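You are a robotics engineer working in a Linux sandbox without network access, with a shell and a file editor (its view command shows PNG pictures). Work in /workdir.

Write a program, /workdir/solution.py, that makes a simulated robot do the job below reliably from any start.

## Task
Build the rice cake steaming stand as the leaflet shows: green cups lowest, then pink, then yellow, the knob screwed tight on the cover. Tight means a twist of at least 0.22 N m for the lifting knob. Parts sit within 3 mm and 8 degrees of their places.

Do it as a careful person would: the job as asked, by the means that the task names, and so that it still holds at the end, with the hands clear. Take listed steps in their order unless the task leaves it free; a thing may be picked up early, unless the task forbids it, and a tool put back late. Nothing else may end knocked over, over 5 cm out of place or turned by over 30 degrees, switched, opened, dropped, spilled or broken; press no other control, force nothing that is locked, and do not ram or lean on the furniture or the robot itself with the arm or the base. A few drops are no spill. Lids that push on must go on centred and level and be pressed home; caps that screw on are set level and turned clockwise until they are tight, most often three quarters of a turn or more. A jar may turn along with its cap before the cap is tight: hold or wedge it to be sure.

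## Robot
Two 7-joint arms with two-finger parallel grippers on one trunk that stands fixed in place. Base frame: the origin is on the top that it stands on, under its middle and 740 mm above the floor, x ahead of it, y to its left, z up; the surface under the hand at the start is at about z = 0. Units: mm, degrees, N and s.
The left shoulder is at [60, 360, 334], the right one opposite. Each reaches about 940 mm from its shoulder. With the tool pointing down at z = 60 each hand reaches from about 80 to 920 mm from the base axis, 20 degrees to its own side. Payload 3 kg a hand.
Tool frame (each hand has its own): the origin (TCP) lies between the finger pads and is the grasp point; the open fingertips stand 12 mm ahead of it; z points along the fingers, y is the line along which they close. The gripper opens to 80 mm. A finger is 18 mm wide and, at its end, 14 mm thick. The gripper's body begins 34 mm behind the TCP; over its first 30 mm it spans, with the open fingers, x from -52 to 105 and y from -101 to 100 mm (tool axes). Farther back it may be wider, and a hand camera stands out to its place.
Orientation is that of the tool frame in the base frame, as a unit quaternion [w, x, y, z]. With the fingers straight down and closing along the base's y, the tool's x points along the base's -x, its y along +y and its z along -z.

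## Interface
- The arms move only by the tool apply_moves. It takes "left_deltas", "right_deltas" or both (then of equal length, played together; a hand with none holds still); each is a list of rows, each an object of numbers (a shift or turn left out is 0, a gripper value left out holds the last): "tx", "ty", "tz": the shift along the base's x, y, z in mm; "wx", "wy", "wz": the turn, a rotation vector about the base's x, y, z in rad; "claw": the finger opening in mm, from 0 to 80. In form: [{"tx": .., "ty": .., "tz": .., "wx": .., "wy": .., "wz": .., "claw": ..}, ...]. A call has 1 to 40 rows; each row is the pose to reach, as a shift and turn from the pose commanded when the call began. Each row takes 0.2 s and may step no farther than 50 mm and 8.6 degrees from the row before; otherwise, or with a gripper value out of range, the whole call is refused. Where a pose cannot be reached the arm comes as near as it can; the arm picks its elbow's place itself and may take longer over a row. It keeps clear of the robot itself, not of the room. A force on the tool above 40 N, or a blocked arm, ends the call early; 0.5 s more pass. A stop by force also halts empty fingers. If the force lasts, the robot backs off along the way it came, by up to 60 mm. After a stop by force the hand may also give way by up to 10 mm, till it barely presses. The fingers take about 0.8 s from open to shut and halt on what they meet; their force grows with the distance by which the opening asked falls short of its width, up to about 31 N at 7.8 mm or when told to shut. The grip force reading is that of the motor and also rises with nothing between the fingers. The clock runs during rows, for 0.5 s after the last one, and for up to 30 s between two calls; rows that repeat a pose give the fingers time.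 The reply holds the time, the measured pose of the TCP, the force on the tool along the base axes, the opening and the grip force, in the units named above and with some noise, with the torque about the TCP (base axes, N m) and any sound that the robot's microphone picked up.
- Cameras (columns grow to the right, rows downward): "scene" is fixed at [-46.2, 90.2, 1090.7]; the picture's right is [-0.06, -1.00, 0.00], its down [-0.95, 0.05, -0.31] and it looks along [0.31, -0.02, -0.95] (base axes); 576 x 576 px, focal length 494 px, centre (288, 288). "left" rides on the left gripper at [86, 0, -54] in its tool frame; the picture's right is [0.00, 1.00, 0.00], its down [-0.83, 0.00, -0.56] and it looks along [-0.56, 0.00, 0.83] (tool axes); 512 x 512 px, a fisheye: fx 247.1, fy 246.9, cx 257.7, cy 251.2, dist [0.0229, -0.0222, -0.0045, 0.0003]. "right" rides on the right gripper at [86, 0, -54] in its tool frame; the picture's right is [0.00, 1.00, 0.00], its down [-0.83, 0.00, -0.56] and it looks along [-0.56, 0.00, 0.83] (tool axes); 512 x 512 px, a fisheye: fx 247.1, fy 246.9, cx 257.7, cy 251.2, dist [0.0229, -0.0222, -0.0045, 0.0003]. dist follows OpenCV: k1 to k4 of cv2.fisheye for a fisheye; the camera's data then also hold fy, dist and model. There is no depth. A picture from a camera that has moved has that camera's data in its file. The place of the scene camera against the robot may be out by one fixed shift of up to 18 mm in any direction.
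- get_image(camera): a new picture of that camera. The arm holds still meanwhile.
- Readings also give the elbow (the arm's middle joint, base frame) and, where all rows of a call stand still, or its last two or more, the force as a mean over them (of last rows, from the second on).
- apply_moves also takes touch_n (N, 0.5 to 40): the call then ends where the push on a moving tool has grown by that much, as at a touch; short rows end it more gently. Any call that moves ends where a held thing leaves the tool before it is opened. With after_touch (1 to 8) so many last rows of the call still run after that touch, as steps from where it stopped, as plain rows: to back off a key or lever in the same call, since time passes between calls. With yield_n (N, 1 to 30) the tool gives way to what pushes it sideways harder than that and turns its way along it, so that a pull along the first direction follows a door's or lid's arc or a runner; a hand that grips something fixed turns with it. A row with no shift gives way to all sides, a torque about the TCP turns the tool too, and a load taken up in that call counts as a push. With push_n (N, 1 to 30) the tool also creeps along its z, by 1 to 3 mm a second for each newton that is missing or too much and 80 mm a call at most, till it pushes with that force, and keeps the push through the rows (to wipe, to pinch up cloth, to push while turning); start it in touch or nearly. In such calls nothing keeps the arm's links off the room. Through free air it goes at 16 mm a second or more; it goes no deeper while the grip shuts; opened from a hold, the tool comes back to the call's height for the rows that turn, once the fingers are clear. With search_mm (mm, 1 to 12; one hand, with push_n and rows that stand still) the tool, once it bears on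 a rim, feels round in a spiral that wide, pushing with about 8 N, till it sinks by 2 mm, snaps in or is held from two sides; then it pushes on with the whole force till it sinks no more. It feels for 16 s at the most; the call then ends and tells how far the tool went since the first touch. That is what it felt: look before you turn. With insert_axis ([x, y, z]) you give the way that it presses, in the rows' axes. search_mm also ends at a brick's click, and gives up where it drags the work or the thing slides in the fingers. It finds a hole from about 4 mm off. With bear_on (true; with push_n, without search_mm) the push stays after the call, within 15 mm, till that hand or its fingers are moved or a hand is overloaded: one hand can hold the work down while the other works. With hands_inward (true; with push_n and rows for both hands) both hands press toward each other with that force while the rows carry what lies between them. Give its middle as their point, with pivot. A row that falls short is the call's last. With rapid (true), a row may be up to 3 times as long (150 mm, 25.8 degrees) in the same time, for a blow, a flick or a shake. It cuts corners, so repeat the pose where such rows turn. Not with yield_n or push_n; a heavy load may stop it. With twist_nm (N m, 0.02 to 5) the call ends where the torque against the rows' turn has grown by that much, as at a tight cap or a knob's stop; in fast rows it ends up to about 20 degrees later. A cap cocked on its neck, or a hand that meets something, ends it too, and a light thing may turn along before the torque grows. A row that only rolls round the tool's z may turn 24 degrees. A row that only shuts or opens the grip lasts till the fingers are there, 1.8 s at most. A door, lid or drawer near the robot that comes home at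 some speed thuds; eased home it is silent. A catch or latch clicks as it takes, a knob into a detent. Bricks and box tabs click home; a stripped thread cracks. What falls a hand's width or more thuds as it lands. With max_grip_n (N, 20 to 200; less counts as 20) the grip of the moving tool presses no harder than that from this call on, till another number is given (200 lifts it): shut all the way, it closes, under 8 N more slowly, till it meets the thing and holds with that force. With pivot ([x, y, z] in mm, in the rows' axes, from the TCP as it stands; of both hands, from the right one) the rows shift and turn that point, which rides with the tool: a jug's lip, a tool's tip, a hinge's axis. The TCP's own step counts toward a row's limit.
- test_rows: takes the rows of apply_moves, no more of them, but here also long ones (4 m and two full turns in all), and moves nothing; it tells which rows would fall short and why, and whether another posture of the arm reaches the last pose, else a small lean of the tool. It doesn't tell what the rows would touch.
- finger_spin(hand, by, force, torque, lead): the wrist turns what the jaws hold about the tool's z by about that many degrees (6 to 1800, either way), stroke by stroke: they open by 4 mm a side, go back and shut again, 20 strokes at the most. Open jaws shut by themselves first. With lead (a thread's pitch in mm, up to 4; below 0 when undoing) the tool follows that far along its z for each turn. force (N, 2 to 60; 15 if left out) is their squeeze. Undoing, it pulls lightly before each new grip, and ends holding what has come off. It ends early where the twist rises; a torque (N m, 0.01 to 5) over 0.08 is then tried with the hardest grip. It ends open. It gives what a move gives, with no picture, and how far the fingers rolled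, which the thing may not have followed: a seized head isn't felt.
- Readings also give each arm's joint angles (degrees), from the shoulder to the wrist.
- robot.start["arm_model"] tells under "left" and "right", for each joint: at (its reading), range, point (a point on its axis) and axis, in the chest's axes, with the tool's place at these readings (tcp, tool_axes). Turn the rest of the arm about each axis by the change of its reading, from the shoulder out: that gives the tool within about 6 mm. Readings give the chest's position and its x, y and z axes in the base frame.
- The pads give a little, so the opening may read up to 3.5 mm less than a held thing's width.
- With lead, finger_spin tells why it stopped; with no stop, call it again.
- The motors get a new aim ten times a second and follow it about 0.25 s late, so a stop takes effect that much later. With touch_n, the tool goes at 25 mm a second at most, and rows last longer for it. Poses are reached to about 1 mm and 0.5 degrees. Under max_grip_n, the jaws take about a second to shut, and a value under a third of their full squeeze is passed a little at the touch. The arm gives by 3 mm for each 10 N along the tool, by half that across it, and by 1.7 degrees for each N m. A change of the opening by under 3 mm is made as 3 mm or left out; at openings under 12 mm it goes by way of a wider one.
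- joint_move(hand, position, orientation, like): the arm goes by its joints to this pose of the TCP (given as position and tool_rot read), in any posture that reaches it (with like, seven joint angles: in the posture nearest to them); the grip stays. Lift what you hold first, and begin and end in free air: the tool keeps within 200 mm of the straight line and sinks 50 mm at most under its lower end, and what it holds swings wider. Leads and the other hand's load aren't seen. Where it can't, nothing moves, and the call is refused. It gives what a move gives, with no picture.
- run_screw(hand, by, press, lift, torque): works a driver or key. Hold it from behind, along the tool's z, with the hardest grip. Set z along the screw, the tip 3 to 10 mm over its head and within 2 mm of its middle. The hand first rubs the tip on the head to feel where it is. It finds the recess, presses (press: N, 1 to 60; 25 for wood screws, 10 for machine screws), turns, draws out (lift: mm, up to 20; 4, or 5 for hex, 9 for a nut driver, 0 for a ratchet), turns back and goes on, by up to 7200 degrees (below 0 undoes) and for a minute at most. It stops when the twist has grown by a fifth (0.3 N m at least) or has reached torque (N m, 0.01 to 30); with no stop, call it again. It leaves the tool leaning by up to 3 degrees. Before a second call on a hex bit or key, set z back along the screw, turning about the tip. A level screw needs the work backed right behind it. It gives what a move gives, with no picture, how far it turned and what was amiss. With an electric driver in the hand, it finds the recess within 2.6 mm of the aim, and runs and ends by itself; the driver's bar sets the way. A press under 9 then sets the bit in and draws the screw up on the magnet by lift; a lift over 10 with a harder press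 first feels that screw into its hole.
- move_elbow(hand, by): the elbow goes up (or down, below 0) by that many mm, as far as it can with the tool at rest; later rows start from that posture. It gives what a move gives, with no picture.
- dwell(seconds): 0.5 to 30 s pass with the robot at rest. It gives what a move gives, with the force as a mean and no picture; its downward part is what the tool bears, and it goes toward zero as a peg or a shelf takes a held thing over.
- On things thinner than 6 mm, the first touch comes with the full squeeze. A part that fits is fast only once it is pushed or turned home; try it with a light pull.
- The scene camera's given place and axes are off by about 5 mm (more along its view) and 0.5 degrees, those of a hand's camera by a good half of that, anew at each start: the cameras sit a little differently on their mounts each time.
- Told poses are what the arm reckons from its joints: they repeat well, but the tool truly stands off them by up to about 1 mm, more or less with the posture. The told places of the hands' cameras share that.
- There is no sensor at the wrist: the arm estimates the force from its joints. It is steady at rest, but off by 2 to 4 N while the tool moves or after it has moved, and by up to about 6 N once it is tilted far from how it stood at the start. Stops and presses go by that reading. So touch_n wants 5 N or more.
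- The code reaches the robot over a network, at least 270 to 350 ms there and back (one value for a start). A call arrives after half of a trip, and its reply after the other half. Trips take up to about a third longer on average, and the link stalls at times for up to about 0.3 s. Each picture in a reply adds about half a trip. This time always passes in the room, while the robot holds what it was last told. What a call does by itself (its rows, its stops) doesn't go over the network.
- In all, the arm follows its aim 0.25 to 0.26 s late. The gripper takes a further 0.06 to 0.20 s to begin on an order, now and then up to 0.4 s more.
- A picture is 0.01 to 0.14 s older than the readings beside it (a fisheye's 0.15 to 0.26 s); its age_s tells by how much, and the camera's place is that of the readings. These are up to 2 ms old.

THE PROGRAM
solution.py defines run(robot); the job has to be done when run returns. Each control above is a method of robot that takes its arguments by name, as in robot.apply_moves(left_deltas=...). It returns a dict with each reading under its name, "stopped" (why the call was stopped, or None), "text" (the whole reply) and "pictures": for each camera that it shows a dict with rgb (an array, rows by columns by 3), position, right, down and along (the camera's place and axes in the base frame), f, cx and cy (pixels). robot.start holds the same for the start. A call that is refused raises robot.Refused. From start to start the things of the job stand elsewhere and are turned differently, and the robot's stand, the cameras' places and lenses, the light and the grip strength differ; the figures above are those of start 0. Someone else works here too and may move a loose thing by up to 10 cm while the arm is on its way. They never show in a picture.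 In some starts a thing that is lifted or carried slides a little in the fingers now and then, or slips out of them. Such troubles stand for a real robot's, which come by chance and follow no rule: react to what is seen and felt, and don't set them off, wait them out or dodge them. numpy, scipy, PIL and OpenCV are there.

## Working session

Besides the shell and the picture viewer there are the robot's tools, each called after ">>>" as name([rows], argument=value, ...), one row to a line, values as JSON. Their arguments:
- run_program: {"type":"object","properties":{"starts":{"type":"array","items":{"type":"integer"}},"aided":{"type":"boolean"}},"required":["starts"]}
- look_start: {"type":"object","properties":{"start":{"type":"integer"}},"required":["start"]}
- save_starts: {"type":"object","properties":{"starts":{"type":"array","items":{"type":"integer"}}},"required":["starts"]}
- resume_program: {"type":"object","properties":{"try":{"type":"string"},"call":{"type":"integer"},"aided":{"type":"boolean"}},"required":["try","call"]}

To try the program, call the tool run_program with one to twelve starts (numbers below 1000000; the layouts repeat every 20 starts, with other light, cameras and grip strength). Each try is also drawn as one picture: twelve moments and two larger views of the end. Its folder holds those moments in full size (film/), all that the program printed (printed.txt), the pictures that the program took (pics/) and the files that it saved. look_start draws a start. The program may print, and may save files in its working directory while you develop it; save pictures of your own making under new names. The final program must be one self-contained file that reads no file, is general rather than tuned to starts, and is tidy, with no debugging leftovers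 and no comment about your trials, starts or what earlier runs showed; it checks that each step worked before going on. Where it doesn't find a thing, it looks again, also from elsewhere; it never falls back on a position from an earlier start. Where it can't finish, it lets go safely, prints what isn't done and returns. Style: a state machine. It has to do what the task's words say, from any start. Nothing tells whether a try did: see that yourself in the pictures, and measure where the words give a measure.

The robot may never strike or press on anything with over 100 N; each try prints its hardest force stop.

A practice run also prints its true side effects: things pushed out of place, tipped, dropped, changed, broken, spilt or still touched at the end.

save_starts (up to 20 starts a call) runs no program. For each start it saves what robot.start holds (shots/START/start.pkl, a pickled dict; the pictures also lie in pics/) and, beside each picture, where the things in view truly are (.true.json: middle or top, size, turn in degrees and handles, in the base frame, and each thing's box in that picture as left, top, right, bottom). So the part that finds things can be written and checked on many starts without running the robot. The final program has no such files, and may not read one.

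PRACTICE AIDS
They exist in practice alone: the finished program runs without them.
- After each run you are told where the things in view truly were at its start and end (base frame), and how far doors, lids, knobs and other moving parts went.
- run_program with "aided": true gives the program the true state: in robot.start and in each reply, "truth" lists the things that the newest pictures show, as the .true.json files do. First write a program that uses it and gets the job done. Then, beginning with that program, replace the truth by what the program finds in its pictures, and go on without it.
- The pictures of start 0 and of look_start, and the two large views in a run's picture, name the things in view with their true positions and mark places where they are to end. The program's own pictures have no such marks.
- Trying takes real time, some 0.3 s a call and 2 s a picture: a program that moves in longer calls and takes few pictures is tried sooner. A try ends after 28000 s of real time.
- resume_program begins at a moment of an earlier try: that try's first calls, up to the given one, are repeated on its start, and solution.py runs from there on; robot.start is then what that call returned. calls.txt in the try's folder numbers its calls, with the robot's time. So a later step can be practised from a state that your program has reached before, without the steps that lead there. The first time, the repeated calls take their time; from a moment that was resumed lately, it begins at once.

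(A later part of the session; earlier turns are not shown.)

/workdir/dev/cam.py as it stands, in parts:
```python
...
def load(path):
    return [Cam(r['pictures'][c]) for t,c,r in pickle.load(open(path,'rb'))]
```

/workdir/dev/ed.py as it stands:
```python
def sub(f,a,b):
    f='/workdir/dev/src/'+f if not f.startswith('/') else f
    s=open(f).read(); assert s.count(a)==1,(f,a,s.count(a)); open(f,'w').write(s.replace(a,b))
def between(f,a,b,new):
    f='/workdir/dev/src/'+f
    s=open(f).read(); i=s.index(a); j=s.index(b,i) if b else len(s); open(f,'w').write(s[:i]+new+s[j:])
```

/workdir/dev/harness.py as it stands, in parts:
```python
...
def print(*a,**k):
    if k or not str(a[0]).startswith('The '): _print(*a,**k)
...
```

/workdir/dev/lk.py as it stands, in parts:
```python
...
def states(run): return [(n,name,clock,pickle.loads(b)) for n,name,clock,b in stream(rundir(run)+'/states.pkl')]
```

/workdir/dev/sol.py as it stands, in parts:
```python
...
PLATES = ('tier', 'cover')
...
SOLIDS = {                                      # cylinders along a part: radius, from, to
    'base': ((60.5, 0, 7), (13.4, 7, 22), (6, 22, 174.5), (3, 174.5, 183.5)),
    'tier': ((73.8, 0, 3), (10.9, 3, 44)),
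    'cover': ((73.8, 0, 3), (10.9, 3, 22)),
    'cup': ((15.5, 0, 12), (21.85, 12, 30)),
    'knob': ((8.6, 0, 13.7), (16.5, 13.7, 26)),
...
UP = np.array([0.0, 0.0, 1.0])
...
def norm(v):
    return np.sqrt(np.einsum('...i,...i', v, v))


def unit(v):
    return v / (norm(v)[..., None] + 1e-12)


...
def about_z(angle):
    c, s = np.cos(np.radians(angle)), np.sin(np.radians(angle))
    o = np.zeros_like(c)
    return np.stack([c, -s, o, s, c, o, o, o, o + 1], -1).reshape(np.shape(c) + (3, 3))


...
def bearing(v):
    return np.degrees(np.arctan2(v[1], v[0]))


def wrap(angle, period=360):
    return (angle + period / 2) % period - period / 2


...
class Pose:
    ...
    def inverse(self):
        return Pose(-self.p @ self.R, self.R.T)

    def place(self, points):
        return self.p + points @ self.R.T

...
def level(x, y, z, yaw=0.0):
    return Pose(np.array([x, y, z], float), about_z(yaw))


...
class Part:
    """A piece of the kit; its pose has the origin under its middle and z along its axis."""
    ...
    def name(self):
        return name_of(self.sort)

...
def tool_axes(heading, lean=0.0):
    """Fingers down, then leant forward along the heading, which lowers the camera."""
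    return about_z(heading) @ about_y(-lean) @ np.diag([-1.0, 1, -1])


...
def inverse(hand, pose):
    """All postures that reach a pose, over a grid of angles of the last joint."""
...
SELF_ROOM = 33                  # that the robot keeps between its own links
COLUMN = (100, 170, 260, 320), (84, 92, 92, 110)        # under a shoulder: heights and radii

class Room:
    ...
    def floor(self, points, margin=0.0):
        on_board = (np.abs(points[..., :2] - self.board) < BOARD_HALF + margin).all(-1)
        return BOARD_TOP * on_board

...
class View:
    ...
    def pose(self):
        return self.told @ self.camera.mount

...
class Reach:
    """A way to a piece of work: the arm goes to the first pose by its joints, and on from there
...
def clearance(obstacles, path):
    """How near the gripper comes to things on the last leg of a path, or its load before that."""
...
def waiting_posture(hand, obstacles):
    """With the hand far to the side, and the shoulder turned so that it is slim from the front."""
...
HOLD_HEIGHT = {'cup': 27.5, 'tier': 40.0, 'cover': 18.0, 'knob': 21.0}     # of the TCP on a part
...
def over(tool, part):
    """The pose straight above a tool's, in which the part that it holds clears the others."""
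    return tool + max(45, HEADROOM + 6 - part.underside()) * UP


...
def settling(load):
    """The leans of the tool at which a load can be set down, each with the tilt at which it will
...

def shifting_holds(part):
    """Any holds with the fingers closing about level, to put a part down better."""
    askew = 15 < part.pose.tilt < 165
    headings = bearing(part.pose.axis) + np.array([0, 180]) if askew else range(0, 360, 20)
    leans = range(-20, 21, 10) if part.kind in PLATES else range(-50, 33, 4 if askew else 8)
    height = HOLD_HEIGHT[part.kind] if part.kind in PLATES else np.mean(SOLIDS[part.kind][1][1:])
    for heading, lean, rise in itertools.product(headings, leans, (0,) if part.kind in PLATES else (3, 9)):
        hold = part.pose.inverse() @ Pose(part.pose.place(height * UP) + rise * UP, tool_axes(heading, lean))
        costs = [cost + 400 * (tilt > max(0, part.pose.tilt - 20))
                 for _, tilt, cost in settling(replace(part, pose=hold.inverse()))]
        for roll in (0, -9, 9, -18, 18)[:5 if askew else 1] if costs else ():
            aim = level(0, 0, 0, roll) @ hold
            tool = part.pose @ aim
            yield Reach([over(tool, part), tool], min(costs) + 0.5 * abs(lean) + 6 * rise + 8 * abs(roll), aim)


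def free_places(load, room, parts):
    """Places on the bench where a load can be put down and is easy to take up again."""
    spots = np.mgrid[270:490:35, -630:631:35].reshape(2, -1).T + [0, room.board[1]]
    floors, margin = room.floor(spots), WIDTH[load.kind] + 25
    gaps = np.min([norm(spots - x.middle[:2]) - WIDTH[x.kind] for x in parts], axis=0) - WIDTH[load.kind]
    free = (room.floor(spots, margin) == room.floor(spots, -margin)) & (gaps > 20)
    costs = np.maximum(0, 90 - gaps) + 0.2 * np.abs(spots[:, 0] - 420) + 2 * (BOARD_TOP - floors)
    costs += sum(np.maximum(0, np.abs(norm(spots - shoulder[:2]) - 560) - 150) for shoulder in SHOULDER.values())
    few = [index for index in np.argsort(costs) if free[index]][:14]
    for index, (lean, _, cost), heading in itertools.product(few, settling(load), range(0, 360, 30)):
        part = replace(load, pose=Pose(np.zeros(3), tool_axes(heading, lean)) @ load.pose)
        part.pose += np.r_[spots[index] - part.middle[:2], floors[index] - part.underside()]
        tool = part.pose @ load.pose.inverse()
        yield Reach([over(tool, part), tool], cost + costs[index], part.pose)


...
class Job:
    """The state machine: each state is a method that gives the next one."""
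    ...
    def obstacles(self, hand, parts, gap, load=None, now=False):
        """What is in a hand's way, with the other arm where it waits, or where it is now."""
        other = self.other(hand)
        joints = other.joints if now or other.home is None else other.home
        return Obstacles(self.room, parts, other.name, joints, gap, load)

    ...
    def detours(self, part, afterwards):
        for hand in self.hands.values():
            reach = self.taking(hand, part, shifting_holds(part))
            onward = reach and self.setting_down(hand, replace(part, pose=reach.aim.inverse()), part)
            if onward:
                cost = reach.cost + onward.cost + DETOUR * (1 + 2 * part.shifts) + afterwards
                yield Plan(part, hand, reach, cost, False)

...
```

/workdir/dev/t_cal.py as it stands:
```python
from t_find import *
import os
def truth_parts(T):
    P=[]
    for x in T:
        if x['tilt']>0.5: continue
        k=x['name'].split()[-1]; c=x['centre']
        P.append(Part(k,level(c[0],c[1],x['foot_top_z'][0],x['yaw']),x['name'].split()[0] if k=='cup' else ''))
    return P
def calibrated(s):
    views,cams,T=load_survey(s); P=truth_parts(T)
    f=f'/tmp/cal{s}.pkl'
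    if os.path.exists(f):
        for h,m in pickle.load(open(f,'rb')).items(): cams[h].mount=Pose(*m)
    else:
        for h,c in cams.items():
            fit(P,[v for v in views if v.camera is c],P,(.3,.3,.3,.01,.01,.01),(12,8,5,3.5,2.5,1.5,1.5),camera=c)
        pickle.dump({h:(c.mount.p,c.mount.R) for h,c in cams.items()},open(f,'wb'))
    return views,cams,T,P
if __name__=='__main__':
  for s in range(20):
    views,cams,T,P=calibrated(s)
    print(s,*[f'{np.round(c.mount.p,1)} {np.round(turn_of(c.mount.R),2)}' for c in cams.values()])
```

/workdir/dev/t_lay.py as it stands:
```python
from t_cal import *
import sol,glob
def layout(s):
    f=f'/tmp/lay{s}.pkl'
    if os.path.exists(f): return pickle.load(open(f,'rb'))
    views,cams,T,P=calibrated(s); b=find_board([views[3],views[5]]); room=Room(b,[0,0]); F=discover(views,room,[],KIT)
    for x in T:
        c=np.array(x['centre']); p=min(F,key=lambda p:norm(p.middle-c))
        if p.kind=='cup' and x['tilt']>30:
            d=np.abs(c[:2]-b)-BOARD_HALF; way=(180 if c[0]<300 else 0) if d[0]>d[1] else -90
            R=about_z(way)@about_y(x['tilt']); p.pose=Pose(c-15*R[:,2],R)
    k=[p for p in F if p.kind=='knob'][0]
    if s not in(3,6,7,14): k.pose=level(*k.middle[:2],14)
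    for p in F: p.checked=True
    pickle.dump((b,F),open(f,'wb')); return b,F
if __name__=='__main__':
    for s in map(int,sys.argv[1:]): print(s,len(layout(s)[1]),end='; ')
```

```bash
cd /workdir/dev; cp -r src /tmp/w/src_v045; cat ed.py; cat build.py; cat /tmp/pl.sh; cat t_plan.py | head -60
```

```text
def sub(f,a,b):
    f='/workdir/dev/src/'+f if not f.startswith('/') else f
    s=open(f).read(); assert s.count(a)==1,(f,a,s.count(a)); open(f,'w').write(s.replace(a,b))
def between(f,a,b,new):
    f='/workdir/dev/src/'+f
    s=open(f).read(); i=s.index(a); j=s.index(b,i) if b else len(s); open(f,'w').write(s[:i]+new+s[j:])
import glob,sys
src=''.join(open(f).read() for f in sorted(glob.glob('/workdir/dev/src/*.py')))
open('/workdir/dev/sol.py','w').write(src.rstrip()+'\n')
extra=''.join(open(f).read() for f in sys.argv[2:])
if len(sys.argv)>1: open('/workdir/solution.py','w').write(src.rstrip()+'\n'+extra)
cd /workdir/dev; for s in "$@"; do echo $s; done | OMP_NUM_THREADS=1 OPENBLAS_NUM_THREADS=1 xargs -P2 -n1 timeout 200 python3 t_plan.py
from t_lay import *
import os
class Fake:
    class Refused(Exception): pass
    def __init__(s,start): s.start=start; s.r=dict(start); s.n=0; s.trav=0
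    worst=0
    def put(s,h,q):
        s.minslack=min(getattr(s,'minslack',99),slack(q)); s.maxtw=max(getattr(s,'maxtw',0),np.abs(q[[2,4]]).max())
        p,R=forward(h,q); s.trav+=np.abs(q-s.r[h+'_joint angles']).max(); s.n+=1
        s.r.update({h+'_position':p,h+'_tool_rot':np.roll(Rotation.from_matrix(R).as_quat(),1),h+'_joint angles':q}); return dict(s.r,stopped=None)
    def joint_move(s,hand,like,**k): return s.put(hand,np.array(like))
    def apply_moves(s,**k):
        h='left' if 'left_deltas' in k else 'right'; row=k[h+'_deltas'][-1]; H=s.job.hands[h]
        if 'claw' in row:
            s.n+=1; s.r[h+'_finger_gap']=row['claw'] or HOLD_WIDTH[s.job.part.kind]; return dict(s.r,stopped=None)
        T=H.tool; T=Pose(T.p+[row['tx'],row['ty'],row['tz']],turn(np.degrees([row['wx'],row['wy'],row['wz']]))@T.R)
        Q=inverse(h,T)
        if not len(Q): return dict(s.r,stopped=None)
        return s.put(h,Q[norm(Q-H.joints).argmin()])
sol.Hand.look=lambda s:None
sol.fit=lambda *a,**k:None; sol.mark=sol.sharpness=lambda *a:1; sol.missing=lambda *a:False; sol.bore_yaw=lambda *a:0; sol.find_tip=lambda *a:(None,0)
class J(Job):
    def sight_load(s,*a): pass
    def orient(s):
        for hand in s.hands.values(): s.view_of([hand], np.array([526, SIDE[hand.name]*110, BOARD_TOP]), 420, 0, -10)
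        s.room=Room(s.b,s.room.camera); s.stack=[p for p in s.F if p.kind=='base']
        for h in s.hands.values(): h.home=None
        return s.calibrate
    def survey(s):
        sol.discover=lambda *a:list(s.keep); sol.best_views=lambda *a:[]
        s.keep=s.loose or [p for p in s.F if p.kind!='base']; s.find_placed=lambda *a:False
        r=Job.survey(s); del s.find_placed; return r
    def seek_stand(s,v): pass
    def recount(s):
        spot=s.stack[s.top].pose.p+20*UP
        return s.view_of((s.hand,s.other(s.hand)), spot, max(200, 260 - spot[2]), bearing(spot - SHOULDER[s.hand.name]), -25)
    def inspect(s):
        sol.examine=lambda *a,**k:(s.part,1); return Job.inspect(s)
    def grasp(s):
        s.notes.append(f'{s.hand.name[0]}{s.plan.cost:.0f}'); V and print('  ',len(s.stack),s.notes[-1],desc(s.part),s.plan.direct,flush=True) if os.environ.get('W') else 0; return Job.grasp(s)
    def carry(s):
        r=Job.carry(s)
        if r==s.put_aside: s.notes[-1]+=f'[shift {desc(s.part)}]'
        return r
    def screw(s): s.stack.append(s.hand.load); return None
V=os.environ.get('V')
_go=sol.Hand.grip
def grip(h,o,**k):
    d=discomfort(h,h.joints[None])[0]
    if V and d>float(V) and (o==0 or h.load): print('     ',len(job.stack),'take' if o==0 else 'put ',h.name[0],job.part.name,np.round(h.tool.p).astype(int).tolist(),np.round(h.joints).astype(int).tolist(),f'lean {180-h.tool.tilt:.0f} dis {d:.0f}')
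    return _go(h,o,**k)
sol.Hand.grip=grip
_tr=sol.Hand.travel
def travel(h,route):
    d=discomfort(h,np.array(route))
    if V and len(route)>1 and d[:-1].max()>max(float(V),d[-1]+50,discomfort(h,h.joints[None])[0]+50): print('     ',len(job.stack),'  via',h.name[0],np.round(route[d[:-1].argmax()]).astype(int).tolist(),round(d[:-1].max()))
    return _tr(h,route)
sol.Hand.travel=travel
_fr=sol.find_route
def fr(hand,obstacles,goal,dice):
```

```bash
cd /workdir/dev; cat > /tmp/e.py <<'E'
from ed import *
sub('30_room.py','(84, 92, 92, 110)','(98, 92, 92, 110)')
between('55_grasps.py','def shifting_holds','def free_places','''def shifting_holds(part):
    """Any holds with the fingers closing about level, to put a part down better. Where there is no
    room for the hand, the very tips of the fingers will do."""
    askew = 15 < part.pose.tilt < 165
    headings = bearing(part.pose.axis) + np.array([0, 180]) if askew else range(0, 360, 20)
    if part.kind in PLATES:
        leans, height, offsets = range(-20, 21, 10), HOLD_HEIGHT[part.kind], [(0, 0)]
    else:
        leans = range(-50, 33, 4) if askew else range(-58, 33, 8)
        height, offsets = np.mean(SOLIDS[part.kind][1][1:]), [(3, 0), (9, 0), (3, 9)]
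    for heading, lean, (rise, back) in itertools.product(headings, leans, offsets):
        R = tool_axes(heading, lean)
        hold = part.pose.inverse() @ Pose(part.pose.place(height * UP) + rise * UP - back * R[:, 2], R)
        costs = [cost + 400 * (tilt > max(0, part.pose.tilt - 20)) + 0.5 * abs(lean) + 6 * rise + 14 * back
                 for _, tilt, cost in settling(replace(part, pose=hold.inverse()))]
        for roll in (0, -9, 9, -18, 18)[:5 if askew else 1] if costs else ():
            aim = level(0, 0, 0, roll) @ hold
            tool = part.pose @ aim
            yield Reach([over(tool, part), tool], min(costs) + 8 * abs(roll), aim)


''')
E
PYTHONPATH=. python3 /tmp/e.py; python3 build.py; cat > /tmp/w/cov.py <<'E'
import sys,pickle,types,time,numpy as np
src=open(sys.argv[1]).read()
mod=types.ModuleType('sol'); sys.modules['sol']=mod; exec(src,mod.__dict__); globals().update({k:v for k,v in mod.__dict__.items() if not k.startswith('__')})
def stream(f):
    with open(f,'rb') as o:
        while True:
            try: yield pickle.load(o)
            except EOFError: return
S=list(stream('/workdir/runs/045_start174/states.pkl'))
print([(s[0],s[1]) for s in S][-5:])
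job=pickle.loads(S[-1][3])
job.room.leeway=0
for h in job.hands.values(): h.shunned=[]; h.trail=[h.joints]; h.home=waiting_posture(h,job.obstacles(h,[],80))
print([ (p.name,p.pose.p.round().tolist()) for p in job.parts], job.room.board)
job.loose=[]
for b in (-10,24,55):
  for r in (110,116,121,130,140,155,175):
    p=np.array([60,-360,0])+about_z(b)@[r,0,0]
    part=Part('cup',level(*p[:2],job.room.floor(p)),'pink',True); job.loose=[part]
    t=time.time(); plans=list(job.detours(part,0))
    o=[]
    for pl in plans:
        T=pl.reach.path[-1]; ob=job.obstacles(pl.hand,job.stack,56)
        o.append(f'{pl.hand.name[0]} cost {pl.cost:.0f} r {norm((T.p-[60,-360,0])[:2]):.0f} z {T.p[2]:.0f} hd {wrap(bearing(-T.R[:,0])-b):.0f} lean {np.degrees(np.arcsin(T.R[2,0]))*-1:.0f} gap {clearance(ob,pl.reach.path):.0f}')
    print(b,r,o,f'{time.time()-t:.1f}s')
E
python3 /tmp/w/cov.py sol.py
```

```text
[(531, 'survey')]Traceback (most recent call last):
  File "/tmp/w/cov.py", line 13, in <module>
    for h in job.hands.values(): h.shunned=[]; h.trail=[h.joints]; h.home=waiting_posture(h,job.obstacles(h,[],80))
                                                        ^^^^^^^^
  File "<string>", line 969, in joints
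  File "<string>", line 961, in reading
KeyError: 'left_joint angles'
```

```bash
cd /workdir/dev; ls ../runs/046_start174 ../runs/047_start174; sed -i "s#045_start174/states#046_start174/states#" /tmp/w/cov.py; python3 /tmp/w/cov.py sol.py
```

```text
../runs/046_start174:
calls.txt
film
film.png
log.txt
looks.pkl
pics
printed.txt
solution.py
states.pkl

../runs/047_start174:
calls.txt
film
film.png
log.txt
looks.pkl
pics
printed.txt
scan.pkl
solution.py
[(721, 'choose'), (721, 'approach'), (727, 'give_up'), (727, 'recover'), (727, 'finish')]
[('base', [305.0, -0.0, 14.0]), ('tier', [305.0, -0.0, 36.0]), ('green cup', [271.0, -34.0, 27.0]), ('green cup', [271.0, 34.0, 27.0]), ('green cup', [339.0, 34.0, 27.0]), ('green cup', [339.0, -34.0, 27.0]), ('tier', [305.0, -0.0, 80.0]), ('pink cup', [272.0, 34.0, 71.0]), ('pink cup', [272.0, -33.0, 70.0]), ('pink cup', [339.0, 34.0, 71.0]), ('cover', [520.0, 148.0, 14.0]), ('tier', [286.0, 379.0, 14.0]), ('pink cup', [171.0, -310.0, 0.0]), ('yellow cup', [376.0, -430.0, 9.0]), ('yellow cup', [479.0, -111.0, 14.0]), ('yellow cup', [377.0, -303.0, 14.0]), ('yellow cup', [340.0, -110.0, 14.0]), ('knob', [613.0, 11.0, 26.0])] [374.  -6.]
-10 110 [] 0.4s
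-10 116 [] 0.4s
-10 121 [] 0.4s
-10 130 [] 0.4s
-10 140 ['l cost 593 r 144 z 31 hd 50 lean -42 gap 5', 'r cost 685 r 145 z 29 hd -50 lean -58 gap 3'] 1.2s
-10 155 ['l cost 467 r 155 z 30 hd 30 lean -42 gap 4', 'r cost 534 r 155 z 30 hd -50 lean -58 gap 8'] 1.3s
-10 175 ['l cost 380 r 175 z 38 hd -130 lean 30 gap 20', 'r cost 549 r 175 z 38 hd 10 lean -34 gap 15'] 1.6s
24 110 [] 0.4s
24 116 [] 0.4s
24 121 [] 0.4s
24 130 ['l cost 420 r 130 z 30 hd 176 lean 30 gap 5'] 1.0s
24 140 ['l cost 376 r 140 z 30 hd 176 lean 30 gap 9', 'r cost 807 r 144 z 31 hd -44 lean -42 gap 7'] 1.5s
24 155 ['l cost 337 r 155 z 24 hd 156 lean 22 gap 15', 'r cost 555 r 155 z 24 hd -24 lean -42 gap 9'] 1.6s
24 175 ['l cost 292 r 175 z 38 hd -144 lean 22 gap 34', 'r cost 554 r 175 z 38 hd -4 lean -34 gap 16'] 1.6s
55 110 ['r cost 681 r 118 z 29 hd 5 lean -58 gap 5'] 0.7s
55 116 ['l cost 615 r 123 z 29 hd -15 lean -58 gap 7', 'r cost 606 r 116 z 30 hd 5 lean -58 gap 4'] 1.0s
55 121 ['l cost 546 r 121 z 30 hd -15 lean -58 gap 4', 'r cost 560 r 121 z 30 hd 5 lean -58 gap 8'] 1.1s
55 130 ['l cost 382 r 130 z 24 hd -175 lean 30 gap 5', 'r cost 516 r 130 z 30 hd -15 lean -58 gap 13'] 1.5s
55 140 ['l cost 357 r 140 z 30 hd 165 lean 30 gap 9', 'r cost 449 r 140 z 24 hd 5 lean -50 gap 11'] 1.8s
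55 155 ['l cost 287 r 155 z 24 hd 165 lean 22 gap 17', 'r cost 409 r 155 z 24 hd 25 lean -50 gap 23'] 1.9s
55 175 ['l cost 285 r 175 z 24 hd 145 lean 22 gap 34', 'r cost 557 r 175 z 24 hd 5 lean -34 gap 15'] 1.8s
```

```bash
cd /workdir/dev; cat > /tmp/e.py <<'E'
from ed import *
sub('55_grasps.py','(3, 9)]','(9, 9)]')
sub('55_grasps.py','(rise, back) in','(rise, short) in')
sub('55_grasps.py','''        hold = part.pose.inverse() @ Pose(part.pose.place(height * UP) + rise * UP - back * R[:, 2], R)
''','''        at = part.pose.place(height * UP) + rise * UP - short * unit(R[:, 2] * [1, 1, 0])
        hold = part.pose.inverse() @ Pose(at, R)
''')
sub('55_grasps.py','14 * back','14 * short')
E
PYTHONPATH=. python3 /tmp/e.py; python3 build.py;  python3 /tmp/w/cov.py sol.py | tail -21
```

```text
-10 110 [] 0.4s
-10 116 [] 0.4s
-10 121 [] 0.4s
-10 130 [] 0.4s
-10 140 ['l cost 600 r 148 z 30 hd 30 lean -42 gap 4', 'r cost 679 r 146 z 30 hd -50 lean -58 gap 7'] 1.2s
-10 155 ['l cost 467 r 155 z 30 hd 30 lean -42 gap 4', 'r cost 534 r 155 z 30 hd -50 lean -58 gap 8'] 1.3s
-10 175 ['l cost 380 r 175 z 38 hd -130 lean 30 gap 20', 'r cost 549 r 175 z 38 hd 10 lean -34 gap 15'] 1.6s
24 110 [] 0.4s
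24 116 [] 0.4s
24 121 ['l cost 545 r 130 z 30 hd 176 lean 30 gap 5'] 1.0s
24 130 ['l cost 420 r 130 z 30 hd 176 lean 30 gap 5'] 1.0s
24 140 ['l cost 376 r 140 z 30 hd 176 lean 30 gap 9', 'r cost 749 r 149 z 30 hd -4 lean -42 gap 4'] 1.5s
24 155 ['l cost 337 r 155 z 24 hd 156 lean 22 gap 15', 'r cost 555 r 155 z 24 hd -24 lean -42 gap 9'] 1.6s
24 175 ['l cost 292 r 175 z 38 hd -144 lean 22 gap 34', 'r cost 554 r 175 z 38 hd -4 lean -34 gap 16'] 1.6s
55 110 ['r cost 703 r 119 z 30 hd 5 lean -58 gap 7'] 0.7s
55 116 ['l cost 639 r 125 z 30 hd -15 lean -58 gap 8', 'r cost 606 r 116 z 30 hd 5 lean -58 gap 4'] 1.1s
55 121 ['l cost 546 r 121 z 30 hd -15 lean -58 gap 4', 'r cost 560 r 121 z 30 hd 5 lean -58 gap 8'] 1.1s
55 130 ['l cost 382 r 130 z 24 hd -175 lean 30 gap 5', 'r cost 516 r 130 z 30 hd -15 lean -58 gap 13'] 1.5s
55 140 ['l cost 357 r 140 z 30 hd 165 lean 30 gap 9', 'r cost 449 r 140 z 24 hd 5 lean -50 gap 11'] 1.8s
55 155 ['l cost 287 r 155 z 24 hd 165 lean 22 gap 17', 'r cost 409 r 155 z 24 hd 25 lean -50 gap 23'] 1.9s
55 175 ['l cost 285 r 175 z 24 hd 145 lean 22 gap 34', 'r cost 557 r 175 z 24 hd 5 lean -34 gap 15'] 1.7s
```

```bash
cd /workdir/dev; cp /tmp/hook.py /tmp/w/hook_scan.py; cat > /tmp/hook.py <<'E'
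for h in job.hands.values():
    h.trail=[h.joints]; h.shunned=[]
for h in job.hands.values():
    h.home=waiting_posture(h,job.obstacles(h,[],80))
def _rel(self,f=Job.release):
    f(self); return self.finish
Job.release=_rel
E
python3 build.py x harness.py; cat resume.txt
```

```text
045_start174 survey exec(open('/tmp/hook.py').read())
```

>>> resume_program(try="045_start174", call=531)

```text
start 174: the program ran to its end; ended at 1202 s after 51 calls; force stops 0; side effects: none; picture: runs/049_start174/film.png
truly, at the start (base frame, mm): steaming tier middle [285.0, 380.0, 36.0], turned 96.0 degrees; green cake cup middle [350.0, -228.0, 29.0], turned -96.0 degrees; green cake cup middle [193.0, -144.0, 19.0], turned 42.0 degrees; green cake cup middle [448.0, -297.0, 29.0], turned -81.0 degrees; green cake cup middle [304.0, -438.0, 16.0], turned 98.0 degrees; steaming tier middle [541.0, 351.0, 35.0], turned -87.0 degrees; pink cake cup middle [447.0, -194.0, 29.0], turned 33.0 degrees; pink cake cup middle [199.0, -334.0, 19.0], turned -163.0 degrees; pink cake cup middle [481.0, -437.0, 16.0], turned -146.0 degrees; pink cake cup middle [457.0, -68.0, 29.0], turned -78.0 degrees; steaming tier middle [295.0, 168.0, 36.0], turned -90.0 degrees; yellow cake cup middle [247.0, -245.0, 29.0], turned -128.0 degrees; yellow cake cup middle [377.0, -303.0, 29.0], turned 16.0 degrees; yellow cake cup middle [371.0, -442.0, 19.0], turned 132.0 degrees; yellow cake cup middle [340.0, -111.0, 29.0], turned -57.0 degrees; drip cover middle [520.0, 148.0, 25.0], turned 14.0 degrees
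truly, at the end (base frame, mm): steaming tier middle [285.0, 380.0, 36.0], turned 96.0 degrees; green cake cup middle [271.0, 33.0, 42.0], turned -57.0 degrees; green cake cup middle [339.0, -34.0, 42.0], turned 120.0 degrees; green cake cup middle [270.0, -34.0, 42.0], turned 35.0 degrees; green cake cup middle [339.0, 34.0, 42.0], turned 93.0 degrees; steaming tier middle [306.0, 0.0, 102.0], turned -90.0 degrees; pink cake cup middle [271.0, -34.0, 86.0], turned 131.0 degrees; pink cake cup middle [340.0, -34.0, 86.0], turned -131.0 degrees; pink cake cup middle [339.0, 35.0, 86.0], turned 139.0 degrees; pink cake cup middle [272.0, 35.0, 86.0], turned 80.0 degrees; steaming tier middle [305.0, 0.0, 58.0], turned 180.0 degrees; yellow cake cup middle [480.0, -112.0, 29.0], turned -107.0 degrees; yellow cake cup middle [377.0, -303.0, 29.0], turned 16.0 degrees; yellow cake cup middle [371.0, -442.0, 19.0], turned 132.0 degrees; yellow cake cup middle [340.0, -111.0, 29.0], turned -57.0 degrees; drip cover middle [520.0, 148.0, 25.0], turned 14.0 degrees
calls 582 clock 1202.1 real 81 cpu 11 step 11
```

```bash
cd /workdir/dev; grep -v mark ../runs/049_start174/log.txt | cut -c1-200 | sed -n 18,75p; ls ../shots | tr '\n' ' '
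```

```text
544 1130s apply l {'claw': 56.0} -> [196.9, 736.2, 359.4] [-13, -43, -48, 140, -32, 74, 28] g 55.6 F [-0.9, 0.0, 1.8] T 0.07
545 1134s joint l [6, -1, 8, 114, -32, 74, -21] -> [602.4, 320.8, 386.9] [9, -1, 4, 114, -32, 74, -22] g 55.6 F [-1.2, -0.5, -0.3] T 0.06
546 1136s joint l [24, 41, 64, 88, -31, 73, -70] -> [251.8, -288.2, 314.5] [24, 41, 64, 88, -31, 73, -70] g 55.6 F [0.2, -1.4, -0.1] T 0.11
547 1138s joint l [22, 68, 63, 97, -37, 47, -70] -> [180.3, -306.9, 103.9] [23, 67, 62, 97, -35, 47, -71] g 55.6 F [0.7, -2.5, 0.8] T 0.09
548 look left
    pink cup [172.8, -310.4, -0.0] t0.0 y-0.0
--- grasp @548 step 10
549 1142s apply l {'tx': 0.97, 'ty': -0.46, 'tz': -73.94} -> [180.4, -307.3, 30.3] [27, 73, 57, 94, -37, 42, -73] g 55.6 F [0.2, -1.7, 0.0] T 0.11
550 1144s apply l {'claw': 0.0} -> [180.6, -307.2, 30.4] [27, 73, 57, 94, -37, 42, -73] g 41.5 F [0.1, -1.7, 0.4] T 0.1
551 1145s apply l {'tx': -0.75, 'ty': 0.24, 'tz': 73.6} -> [180.0, -307.2, 104.2] [23, 66, 62, 97, -34, 46, -72] g 41.4 F [-0.7, -1.7, -0.6] T 0.03
--- carry @551 step 10
    load pink cup [7.9, 0.0, 30.6] t150.1 y-20.3 rod base [306.2, 0.6, 14.2] t0.0 y0.2 top tier [306.3, 0.7, 79.2] t0.1 y0.0
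--- put_aside @551 step 10
552 1148s joint l [30, 27, 43, 115, -14, 41, -53] -> [244.6, -232.6, 186.3] [30, 28, 43, 115, -14, 41, -53] g 41.4 F [0.5, -1.2, -0.7] T 0.09
553 1150s joint l [16, 28, 38, 121, 7, 37, -83] -> [379.8, -133.4, 143.1] [16, 28, 38, 121, 7, 36, -83] g 41.4 F [-0.3, -2.0, -0.3] T 0.05
554 1152s joint l [1, 28, 34, 126, 29, 32, -113] -> [484.1, 1.3, 104.5] [0, 28, 35, 126, 28, 32, -112] g 41.4 F [0.9, -1.1, -0.6] T 0.13
555 look left
556 1156s apply l {'tz': -60.16} -> [484.6, 1.2, 50.4] [2, 36, 33, 125, 26, 26, -114] g 41.4 F [0.4, -1.3, 0.6] T 0.18 stopped in row 13 (left hand): the force on the tool changed by as much as was as
557 1157s apply l {'claw': 56.0} -> [484.6, 1.1, 50.4] [2, 36, 33, 125, 26, 26, -114] g 56.4 F [0.2, -1.5, 0.1] T 0.17
558 1158s apply l {'tx': -0.37, 'ty': 0.22, 'tz': 54.05} -> [483.7, 1.3, 104.9] [-1, 28, 36, 126, 27, 32, -112] g 56.4 F [1.1, -1.9, 0.2] T 0.0
--- choose @558 step 10
--- inspect @558 step 10
559 1161s joint l [-4, 4, 7, 131, 7, 46, -65] -> [576.4, 319.1, 222.8] [-7, 4, 10, 131, 7, 46, -65] g 56.4 F [0.8, -1.1, 0.2] T 0.09
560 1163s joint l [-7, -20, -21, 135, -13, 61, -18] -> [447.6, 600.1, 359.8] [-8, -20, -21, 136, -13, 61, -18] g 56.4 F [-0.2, -1.4, -0.5] T 0.11
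561 1165s joint l [-10, -45, -50, 140, -34, 75, 29] -> [196.7, 735.6, 358.7] [-13, -43, -48, 140, -32, 74, 28] g 56.4 F [1.2, -1.4, 1.0] T 0.15
562 1169s joint r [36, 21, 3, 123, 8, 41, 47] -> [484.8, -5.5, 124.9] [34, 21, 5, 123, 7, 41, 48] g 56.4 F [-0.2, 0.0, -1.6] T -0.13
563 look right
564 1172s joint r [35, 21, 5, 123, -3, 41, 2] -> [482.0, -4.1, 124.6] [35, 21, 5, 123, -3, 41, 2] g 56.4 F [-0.9, -0.1, 2.4] T -0.07
565 1174s joint r [37, 21, 5, 123, -12, 42, -44] -> [481.0, -1.1, 125.0] [35, 21, 6, 123, -13, 42, -44] g 56.4 F [-2.0, -0.5, -1.6] T -0.09
566 look right
    pink cup [487.4, 5.9, 14.0] t0.0 y0.3
--- choose @566 step 10
--- approach @566 step 10
567 1178s apply r {'claw': 56.0} -> [481.1, -1.2, 125.0] [35, 21, 6, 123, -13, 42, -44] g 56.4 F [-2.0, -0.6, -1.8] T -0.09
568 1180s joint r [14, 25, 24, 128, 27, 26, -99] -> [487.3, 5.6, 101.9] [13, 25, 25, 128, 26, 26, -98] g 56.4 F [-2.3, -0.3, -0.7] T -0.14
569 look right
    pink cup [487.5, 4.9, 14.0] t0.0 y0.3
--- grasp @569 step 10
570 1184s apply r {'tx': 0.19, 'ty': -0.74, 'tz': -60.44} -> [487.2, 4.9, 40.8] [13, 34, 25, 126, 24, 19, -100] g 56.4 F [-1.4, 0.5, 0.8] T -0.14
571 1186s apply r {'claw': 0.0} -> [487.4, 4.8, 41.0] [13, 34, 25, 126, 24, 19, -100] g 43.4 F [-1.4, 0.5, 0.9] T -0.14
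572 1187s apply r {'tx': -0.03, 'ty': 1.07, 'tz': 60.5} -> [487.1, 5.7, 101.2] [12, 25, 26, 128, 25, 25, -97] g 43.4 F [-1.5, -0.1, -1.3] T -0.04
--- carry @572 step 10
573 1189s joint r [10, 3, 35, 148, 37, 35, -122] -> [339.8, -33.7, 142.3] [11, 3, 34, 149, 37, 35, -122] g 43.4 F [1.2, 1.4, -0.2] T -0.04
574 look right
    load pink cup [10.3, 0.1, 25.2] t157.6 y-19.9 rod base [305.9, -0.2, 14.2] t0.0 y0.2 top tier [305.9, -0.2, 79.6] t0.2 y0.1
--- seat @574 step 10
575 1190s apply r {'tx': 0.98, 'ty': -1.3, 'tz': -22.27, 'wx': 0.01} -> [341.4, -34.6, 119.7] [11, 7, 34, 148, 38, 31, -124] g 43.4 F [-0.9, -1.3, 0.0] T -0.02
576 1192s apply r {'tx': -0.62, 'ty': -0.4, 'tz': -11.67} -> [340.5, -34.9, 108.7] [11, 9, 34, 148, 37, 29, -125] g 43.4 F [-0.5, -0.4, -0.4] T -0.15
--- release @576 step 10
577 1194s apply r {'claw': 56.0} -> [340.5, -34.9, 108.8] [11, 9, 34, 148, 37, 29, -125] g 56.4 F [-0.6, -0.4, 0.0] T -0.16
578 1195s apply r {'tx': -0.58, 'ty': 0.75, 'tz': 34.23, 'wz': -0.01} -> [339.8, -34.3, 142.2] [11, 3, 34, 148, 38, 36, -122] g 56.4 F [0.5, -0.6, -0.5] T -0.05
579 look right
    pink cup [339.5, -34.0, 70.8] t0.0 y24.6
--- finish @579 step 11
580 1198s joint r [4, -13, 6, 146, 14, 49, -72] -> [482.4, -267.0, 254.3] [4, -13, 5, 146, 14, 49, -72] g 56.4 F [-0.5, 0.2, -0.4] T -0.12
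581 1200s joint r [-3, -29, -22, 143, -10, 62, -21] -> [424.7, -544.7, 354.6] [-3, -29, -22, 143, -10, 62, -22] g 56.4 F [-0.5, -0.3, -1.7] T -0.03
582 1202s joint r [-10, -45, -50, 140, -34, 75, 29] -> [196.9, -736.1, 358.8] [-13, -43, -48, 140, -32, 74, 27] g 56.4 F [-1.1, 0.6, -0.1] T -0.16
0 1 10 1000 1001 1002 1003 1004 1005 1006 1007 1008 1009 1010 1011 1012 1013 1014 1015 1016 1017 1018 1019 1020 1021 1022 1023 1024 1025 1026 1027 1028 1029 1030 1031 1032 1033 1034 1035 1036 1037 1038 1039 1040 1041 1042 1043 1044 1045 1046 1047 1048 1049 1050 1051 1052 1053 1054 1055 1056 1057 11 12 13 14 15 16 17 18 19 2 3 31 39 4 5 6 7 8 9 
```

View /workdir/runs/049_start174/film.png

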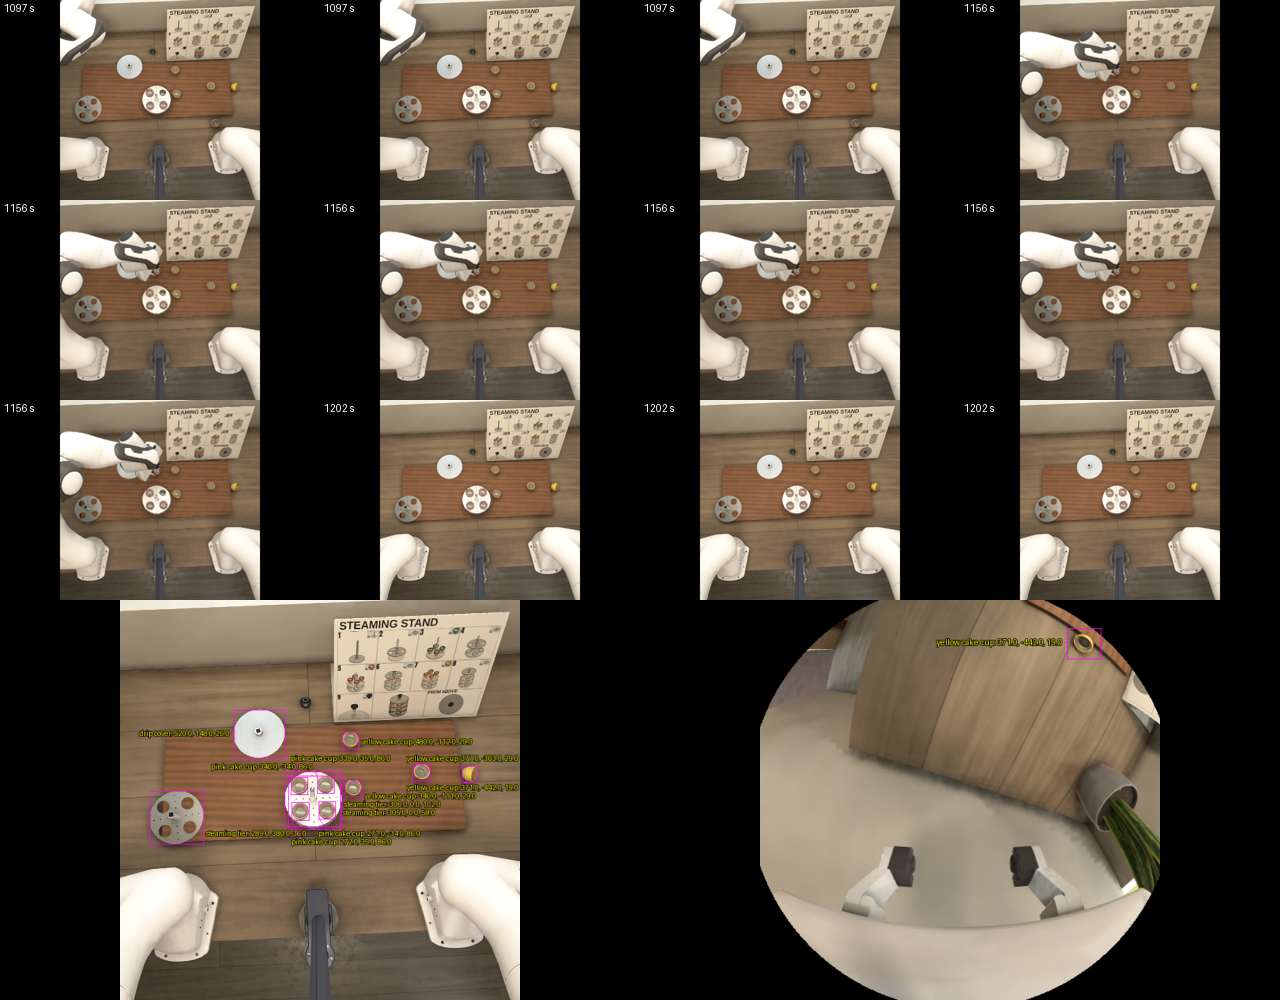

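```bash
cd /workdir/dev; sed -n 60,100p t_plan.py; head -20 t_lay.py; time bash /tmp/pl.sh $(seq 1000 1019) > /tmp/w/new.txt 2>&1; sort /tmp/w/new.txt | cut -c1-330
```

```text
def fr(hand,obstacles,goal,dice):
    t=time.time()
    try: return _fr(hand,obstacles,goal,dice)
    except Setback:
        pickle.dump((hand.name,hand.joints,hand.load,obstacles,goal),open(f'/tmp/rf_{s}_{len(job.stack)}_{hand.name}.pkl','wb')); raise
sol.find_route=fr
sol.print=lambda *a:(print('   ',len(job.stack),*a) if not a[0].startswith('The') else None)
if os.environ.get('QUICK'): J.choose=lambda s:None
for s in map(int,sys.argv[1:]):
    d=pickle.load(open(f'/workdir/shots/{s}/start.pkl','rb')); r=Fake(d); job=r.job=J(r); job.b,job.F=layout(s%20); job.notes=[]
    for p in job.F: p.checked=p.kind in FLAT or (p.kind=='cup' and p.pose.tilt<5)
    t=time.time(); job.run(job.clear)
    print(s,len(job.stack),f'{time.time()-t:.0f}s calls {r.n} trav {r.trav:.0f} slack {r.minslack:.0f} twist {r.maxtw:.0f}',*job.notes,flush=True)
from t_cal import *
import sol,glob
def layout(s):
    f=f'/tmp/lay{s}.pkl'
    if os.path.exists(f): return pickle.load(open(f,'rb'))
    views,cams,T,P=calibrated(s); b=find_board([views[3],views[5]]); room=Room(b,[0,0]); F=discover(views,room,[],KIT)
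    for x in T:
        c=np.array(x['centre']); p=min(F,key=lambda p:norm(p.middle-c))
        if p.kind=='cup' and x['tilt']>30:
            d=np.abs(c[:2]-b)-BOARD_HALF; way=(180 if c[0]<300 else 0) if d[0]>d[1] else -90
            R=about_z(way)@about_y(x['tilt']); p.pose=Pose(c-15*R[:,2],R)
    k=[p for p in F if p.kind=='knob'][0]
    if s not in(3,6,7,14): k.pose=level(*k.middle[:2],14)
    for p in F: p.checked=True
    pickle.dump((b,F),open(f,'wb')); return b,F
if __name__=='__main__':
    for s in map(int,sys.argv[1:]): print(s,len(layout(s)[1]),end='; ')
1000 18 41s calls 326 trav 7313 slack 10 twist 154 r76 r212 r124 r147 r147 l84 r202 r120 r127 r415[shift pink cup [186.7  44.3   0. ] tilt 0.0 yaw 0.1] r99 l530 r171 r92 r67 r78 l91 r83
1001 18 40s calls 320 trav 7682 slack 9 twist 155 r59 r175 r133 r212 l214 l41 r199 r124 r142 r148 l510 r163 l100 r101 l110 l43 r90
1002 18 43s calls 314 trav 7605 slack 2 twist 110 r62 l230 r131 l233 r489 l49 l207 l127 r193 r99 r183 l195 r85 l123 r88 r60 r67
1003 18 48s calls 364 trav 8646 slack 10 twist 92 r59 r182 r107 r177 l213 l50 r199 r99 r146 l161 r295 r156 r73 r112 l1116[shift yellow cup [ 212.1 -354.    10.2] tilt 54.0 yaw 0.0] r71 r61 r647[shift knob [544.   45.7  18.1] tilt 94.0 yaw 0.8] r585[shift knob [ 415.3 -139.1   21. ] tilt 54.0 yaw 30.1] r43
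1004 18 49s calls 383 trav 9648 slack 0 twist 154 r54 r174 l212 r206 l601[shift green cup [205.3 -58.   10.4] tilt 55.0 yaw 0.0] r137 l69 r193 r102 r162 l149 l532 r160 l102 r92 r1043[shift yellow cup [ 235.  -375.9   10.2] tilt 54.0 yaw 0.0] r52 r63 r90
1005 18 69s calls 397 trav 10195 slack 0 twist 164 l103 l240 r224 l364[shift green cup [ 198.6 -173.2    0. ] tilt 0.0 yaw -0.1] r164 l885[shift green cup [ 197. -275.   21.] tilt 90.0 yaw 0.0] r182 l71 l216 l140 r157 r154 r366[shift tier [214.4 239.7  13.9] tilt 10.6 yaw 24.4] l33 l243 r174 r119 r937[shift yellow cup [ 204.1 -4
1006 18 54s calls 350 trav 9087 slack 11 twist 153 l85 r201 r142 l200 l149 r154 r189 l161 r116 r133 l437 r174 r74 r98 l109 l66 l529[shift knob [538.6 118.9   8.4] tilt 63.2 yaw 2.5] r69
1007 18 54s calls 356 trav 8823 slack 3 twist 152 l362 r358 r163 l243 r211 l579 r327 r156 l208 r135 l613[shift tier [295.3 418.2  14. ] tilt 0.0 yaw -0.1] r82 r254 r87 l140 r79 l230[shift cover [456.5 417.9  14. ] tilt 0.0 yaw 0.6] r75 r191
1008 18 38s calls 321 trav 7944 slack 0 twist 164 r62 l217 r146 r152 l189 l33 l186 l138 r198 r854 r86 l197 r108 l132 l119 l40 l101
1009 18 50s calls 368 trav 9326 slack 1 twist 105 r62 l208 r132 l546[shift green cup [ 211.3 -189.    10.4] tilt 55.0 yaw 0.0] l129 r538 l54 l199 r133 r171 l1034[shift pink cup [ 208.1 -265.    10.2] tilt 54.0 yaw 0.0] r170 r241 l203 l98 l132 r97 r76 r84
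1010 18 46s calls 309 trav 7295 slack 1 twist 77 r62 l254 r145 l206 r446 l53 l210 r138 r159 l168 r190 l200 l100 l122 r98 r57 r84
1011 18 44s calls 339 trav 7982 slack 10 twist 153 r58 r203 r131 r160 l165 l55 r194 r123 r146 l1078[shift pink cup [ 211.3 -291.    10.4] tilt 55.0 yaw 0.0] r170 l468 r174 r69 r95 l329 r84 l84
1012 18 51s calls 311 trav 7111 slack 10 twist 71 r63 l224 l139 l188 l237 l30 l204 l126 r191 r104 r189 l196 r87 r189 l202 l35 l73
1013 18 51s calls 328 trav 7302 slack 10 twist 96 r58 r176 r106 r263 l510[shift green cup [ 211.3 -131.    10.4] tilt 55.0 yaw 0.0] l117 l45 r195 r115 r141 l162 r237 r169 r68 r97 r131 l72 l74
1014 18 73s calls 449 trav 12022 slack 10 twist 78 r56 l212 r187 l281 l543[shift green cup [ 205.3 -144.    10.4] tilt 55.0 yaw 0.0] r146 l58 l192 r185 r137 l1144[shift pink cup [ 211.1 -334.    10.2] tilt 54.0 yaw 0.0] r165 r224 l184 r181 r82 r107 r61 l1412[shift knob [613.5  10.6  25.7] tilt 179.3 yaw 29.3] l1189[shift knob [4
1015 18 47s calls 367 trav 9616 slack 3 twist 161 r83 r172 l146 r244 l436[shift pink cup [ 274.  -338.7   14. ] tilt 0.0 yaw 0.7] l1343[shift green cup [ 203.3 -359.    10.4] tilt 55.0 yaw 0.0] l196 l45 r198 r108 r151 r156 l616 r171 l113 r116 r85 r77 r80
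1016 18 56s calls 376 trav 9355 slack 1 twist 148 r131 r212 r161 l190 l655[shift green cup [ 236.  -274.9   10.2] tilt 54.0 yaw 0.0] r103 l132 r198 r125 l158 l136 l455 r180 r78 l133 r452[shift yellow cup [205.3  63.   10.4] tilt 55.0 yaw 0.0] r57 r111 r121
1017 18 54s calls 362 trav 8865 slack 9 twist 97 r62 l218 l140 r172 r241 l47 l195 r127 l166 r138 r447[shift tier [215.1 289.5  13.6] tilt 10.0 yaw 3.8] l47 l193 l105 r198 r1161[shift yellow cup [ 206.2 -374.     8.2] tilt 38.0 yaw 0.0] r195 l58 r111
1018 18 50s calls 326 trav 7627 slack 10 twist 153 r70 r182 r124 r150 r197 l65 r197 r107 r155 l255 l488 r167 r68 r88 r464[shift yellow cup [188.1  89.2   0. ] tilt 0.0 yaw -0.1] r80 r61 l71
1019 18 47s calls 330 trav 7943 slack 0 twist 109 l49 l197 l124 r216 l263 r128 l218 r133 r156 r626 r508[shift tier [254.6 374.6  11.6] tilt 10.1 yaw -31.3] l77 l186 r113 l148 r98 r60 r96
real	8m31.113s
user	16m41.884s
sys	0m3.012s
```

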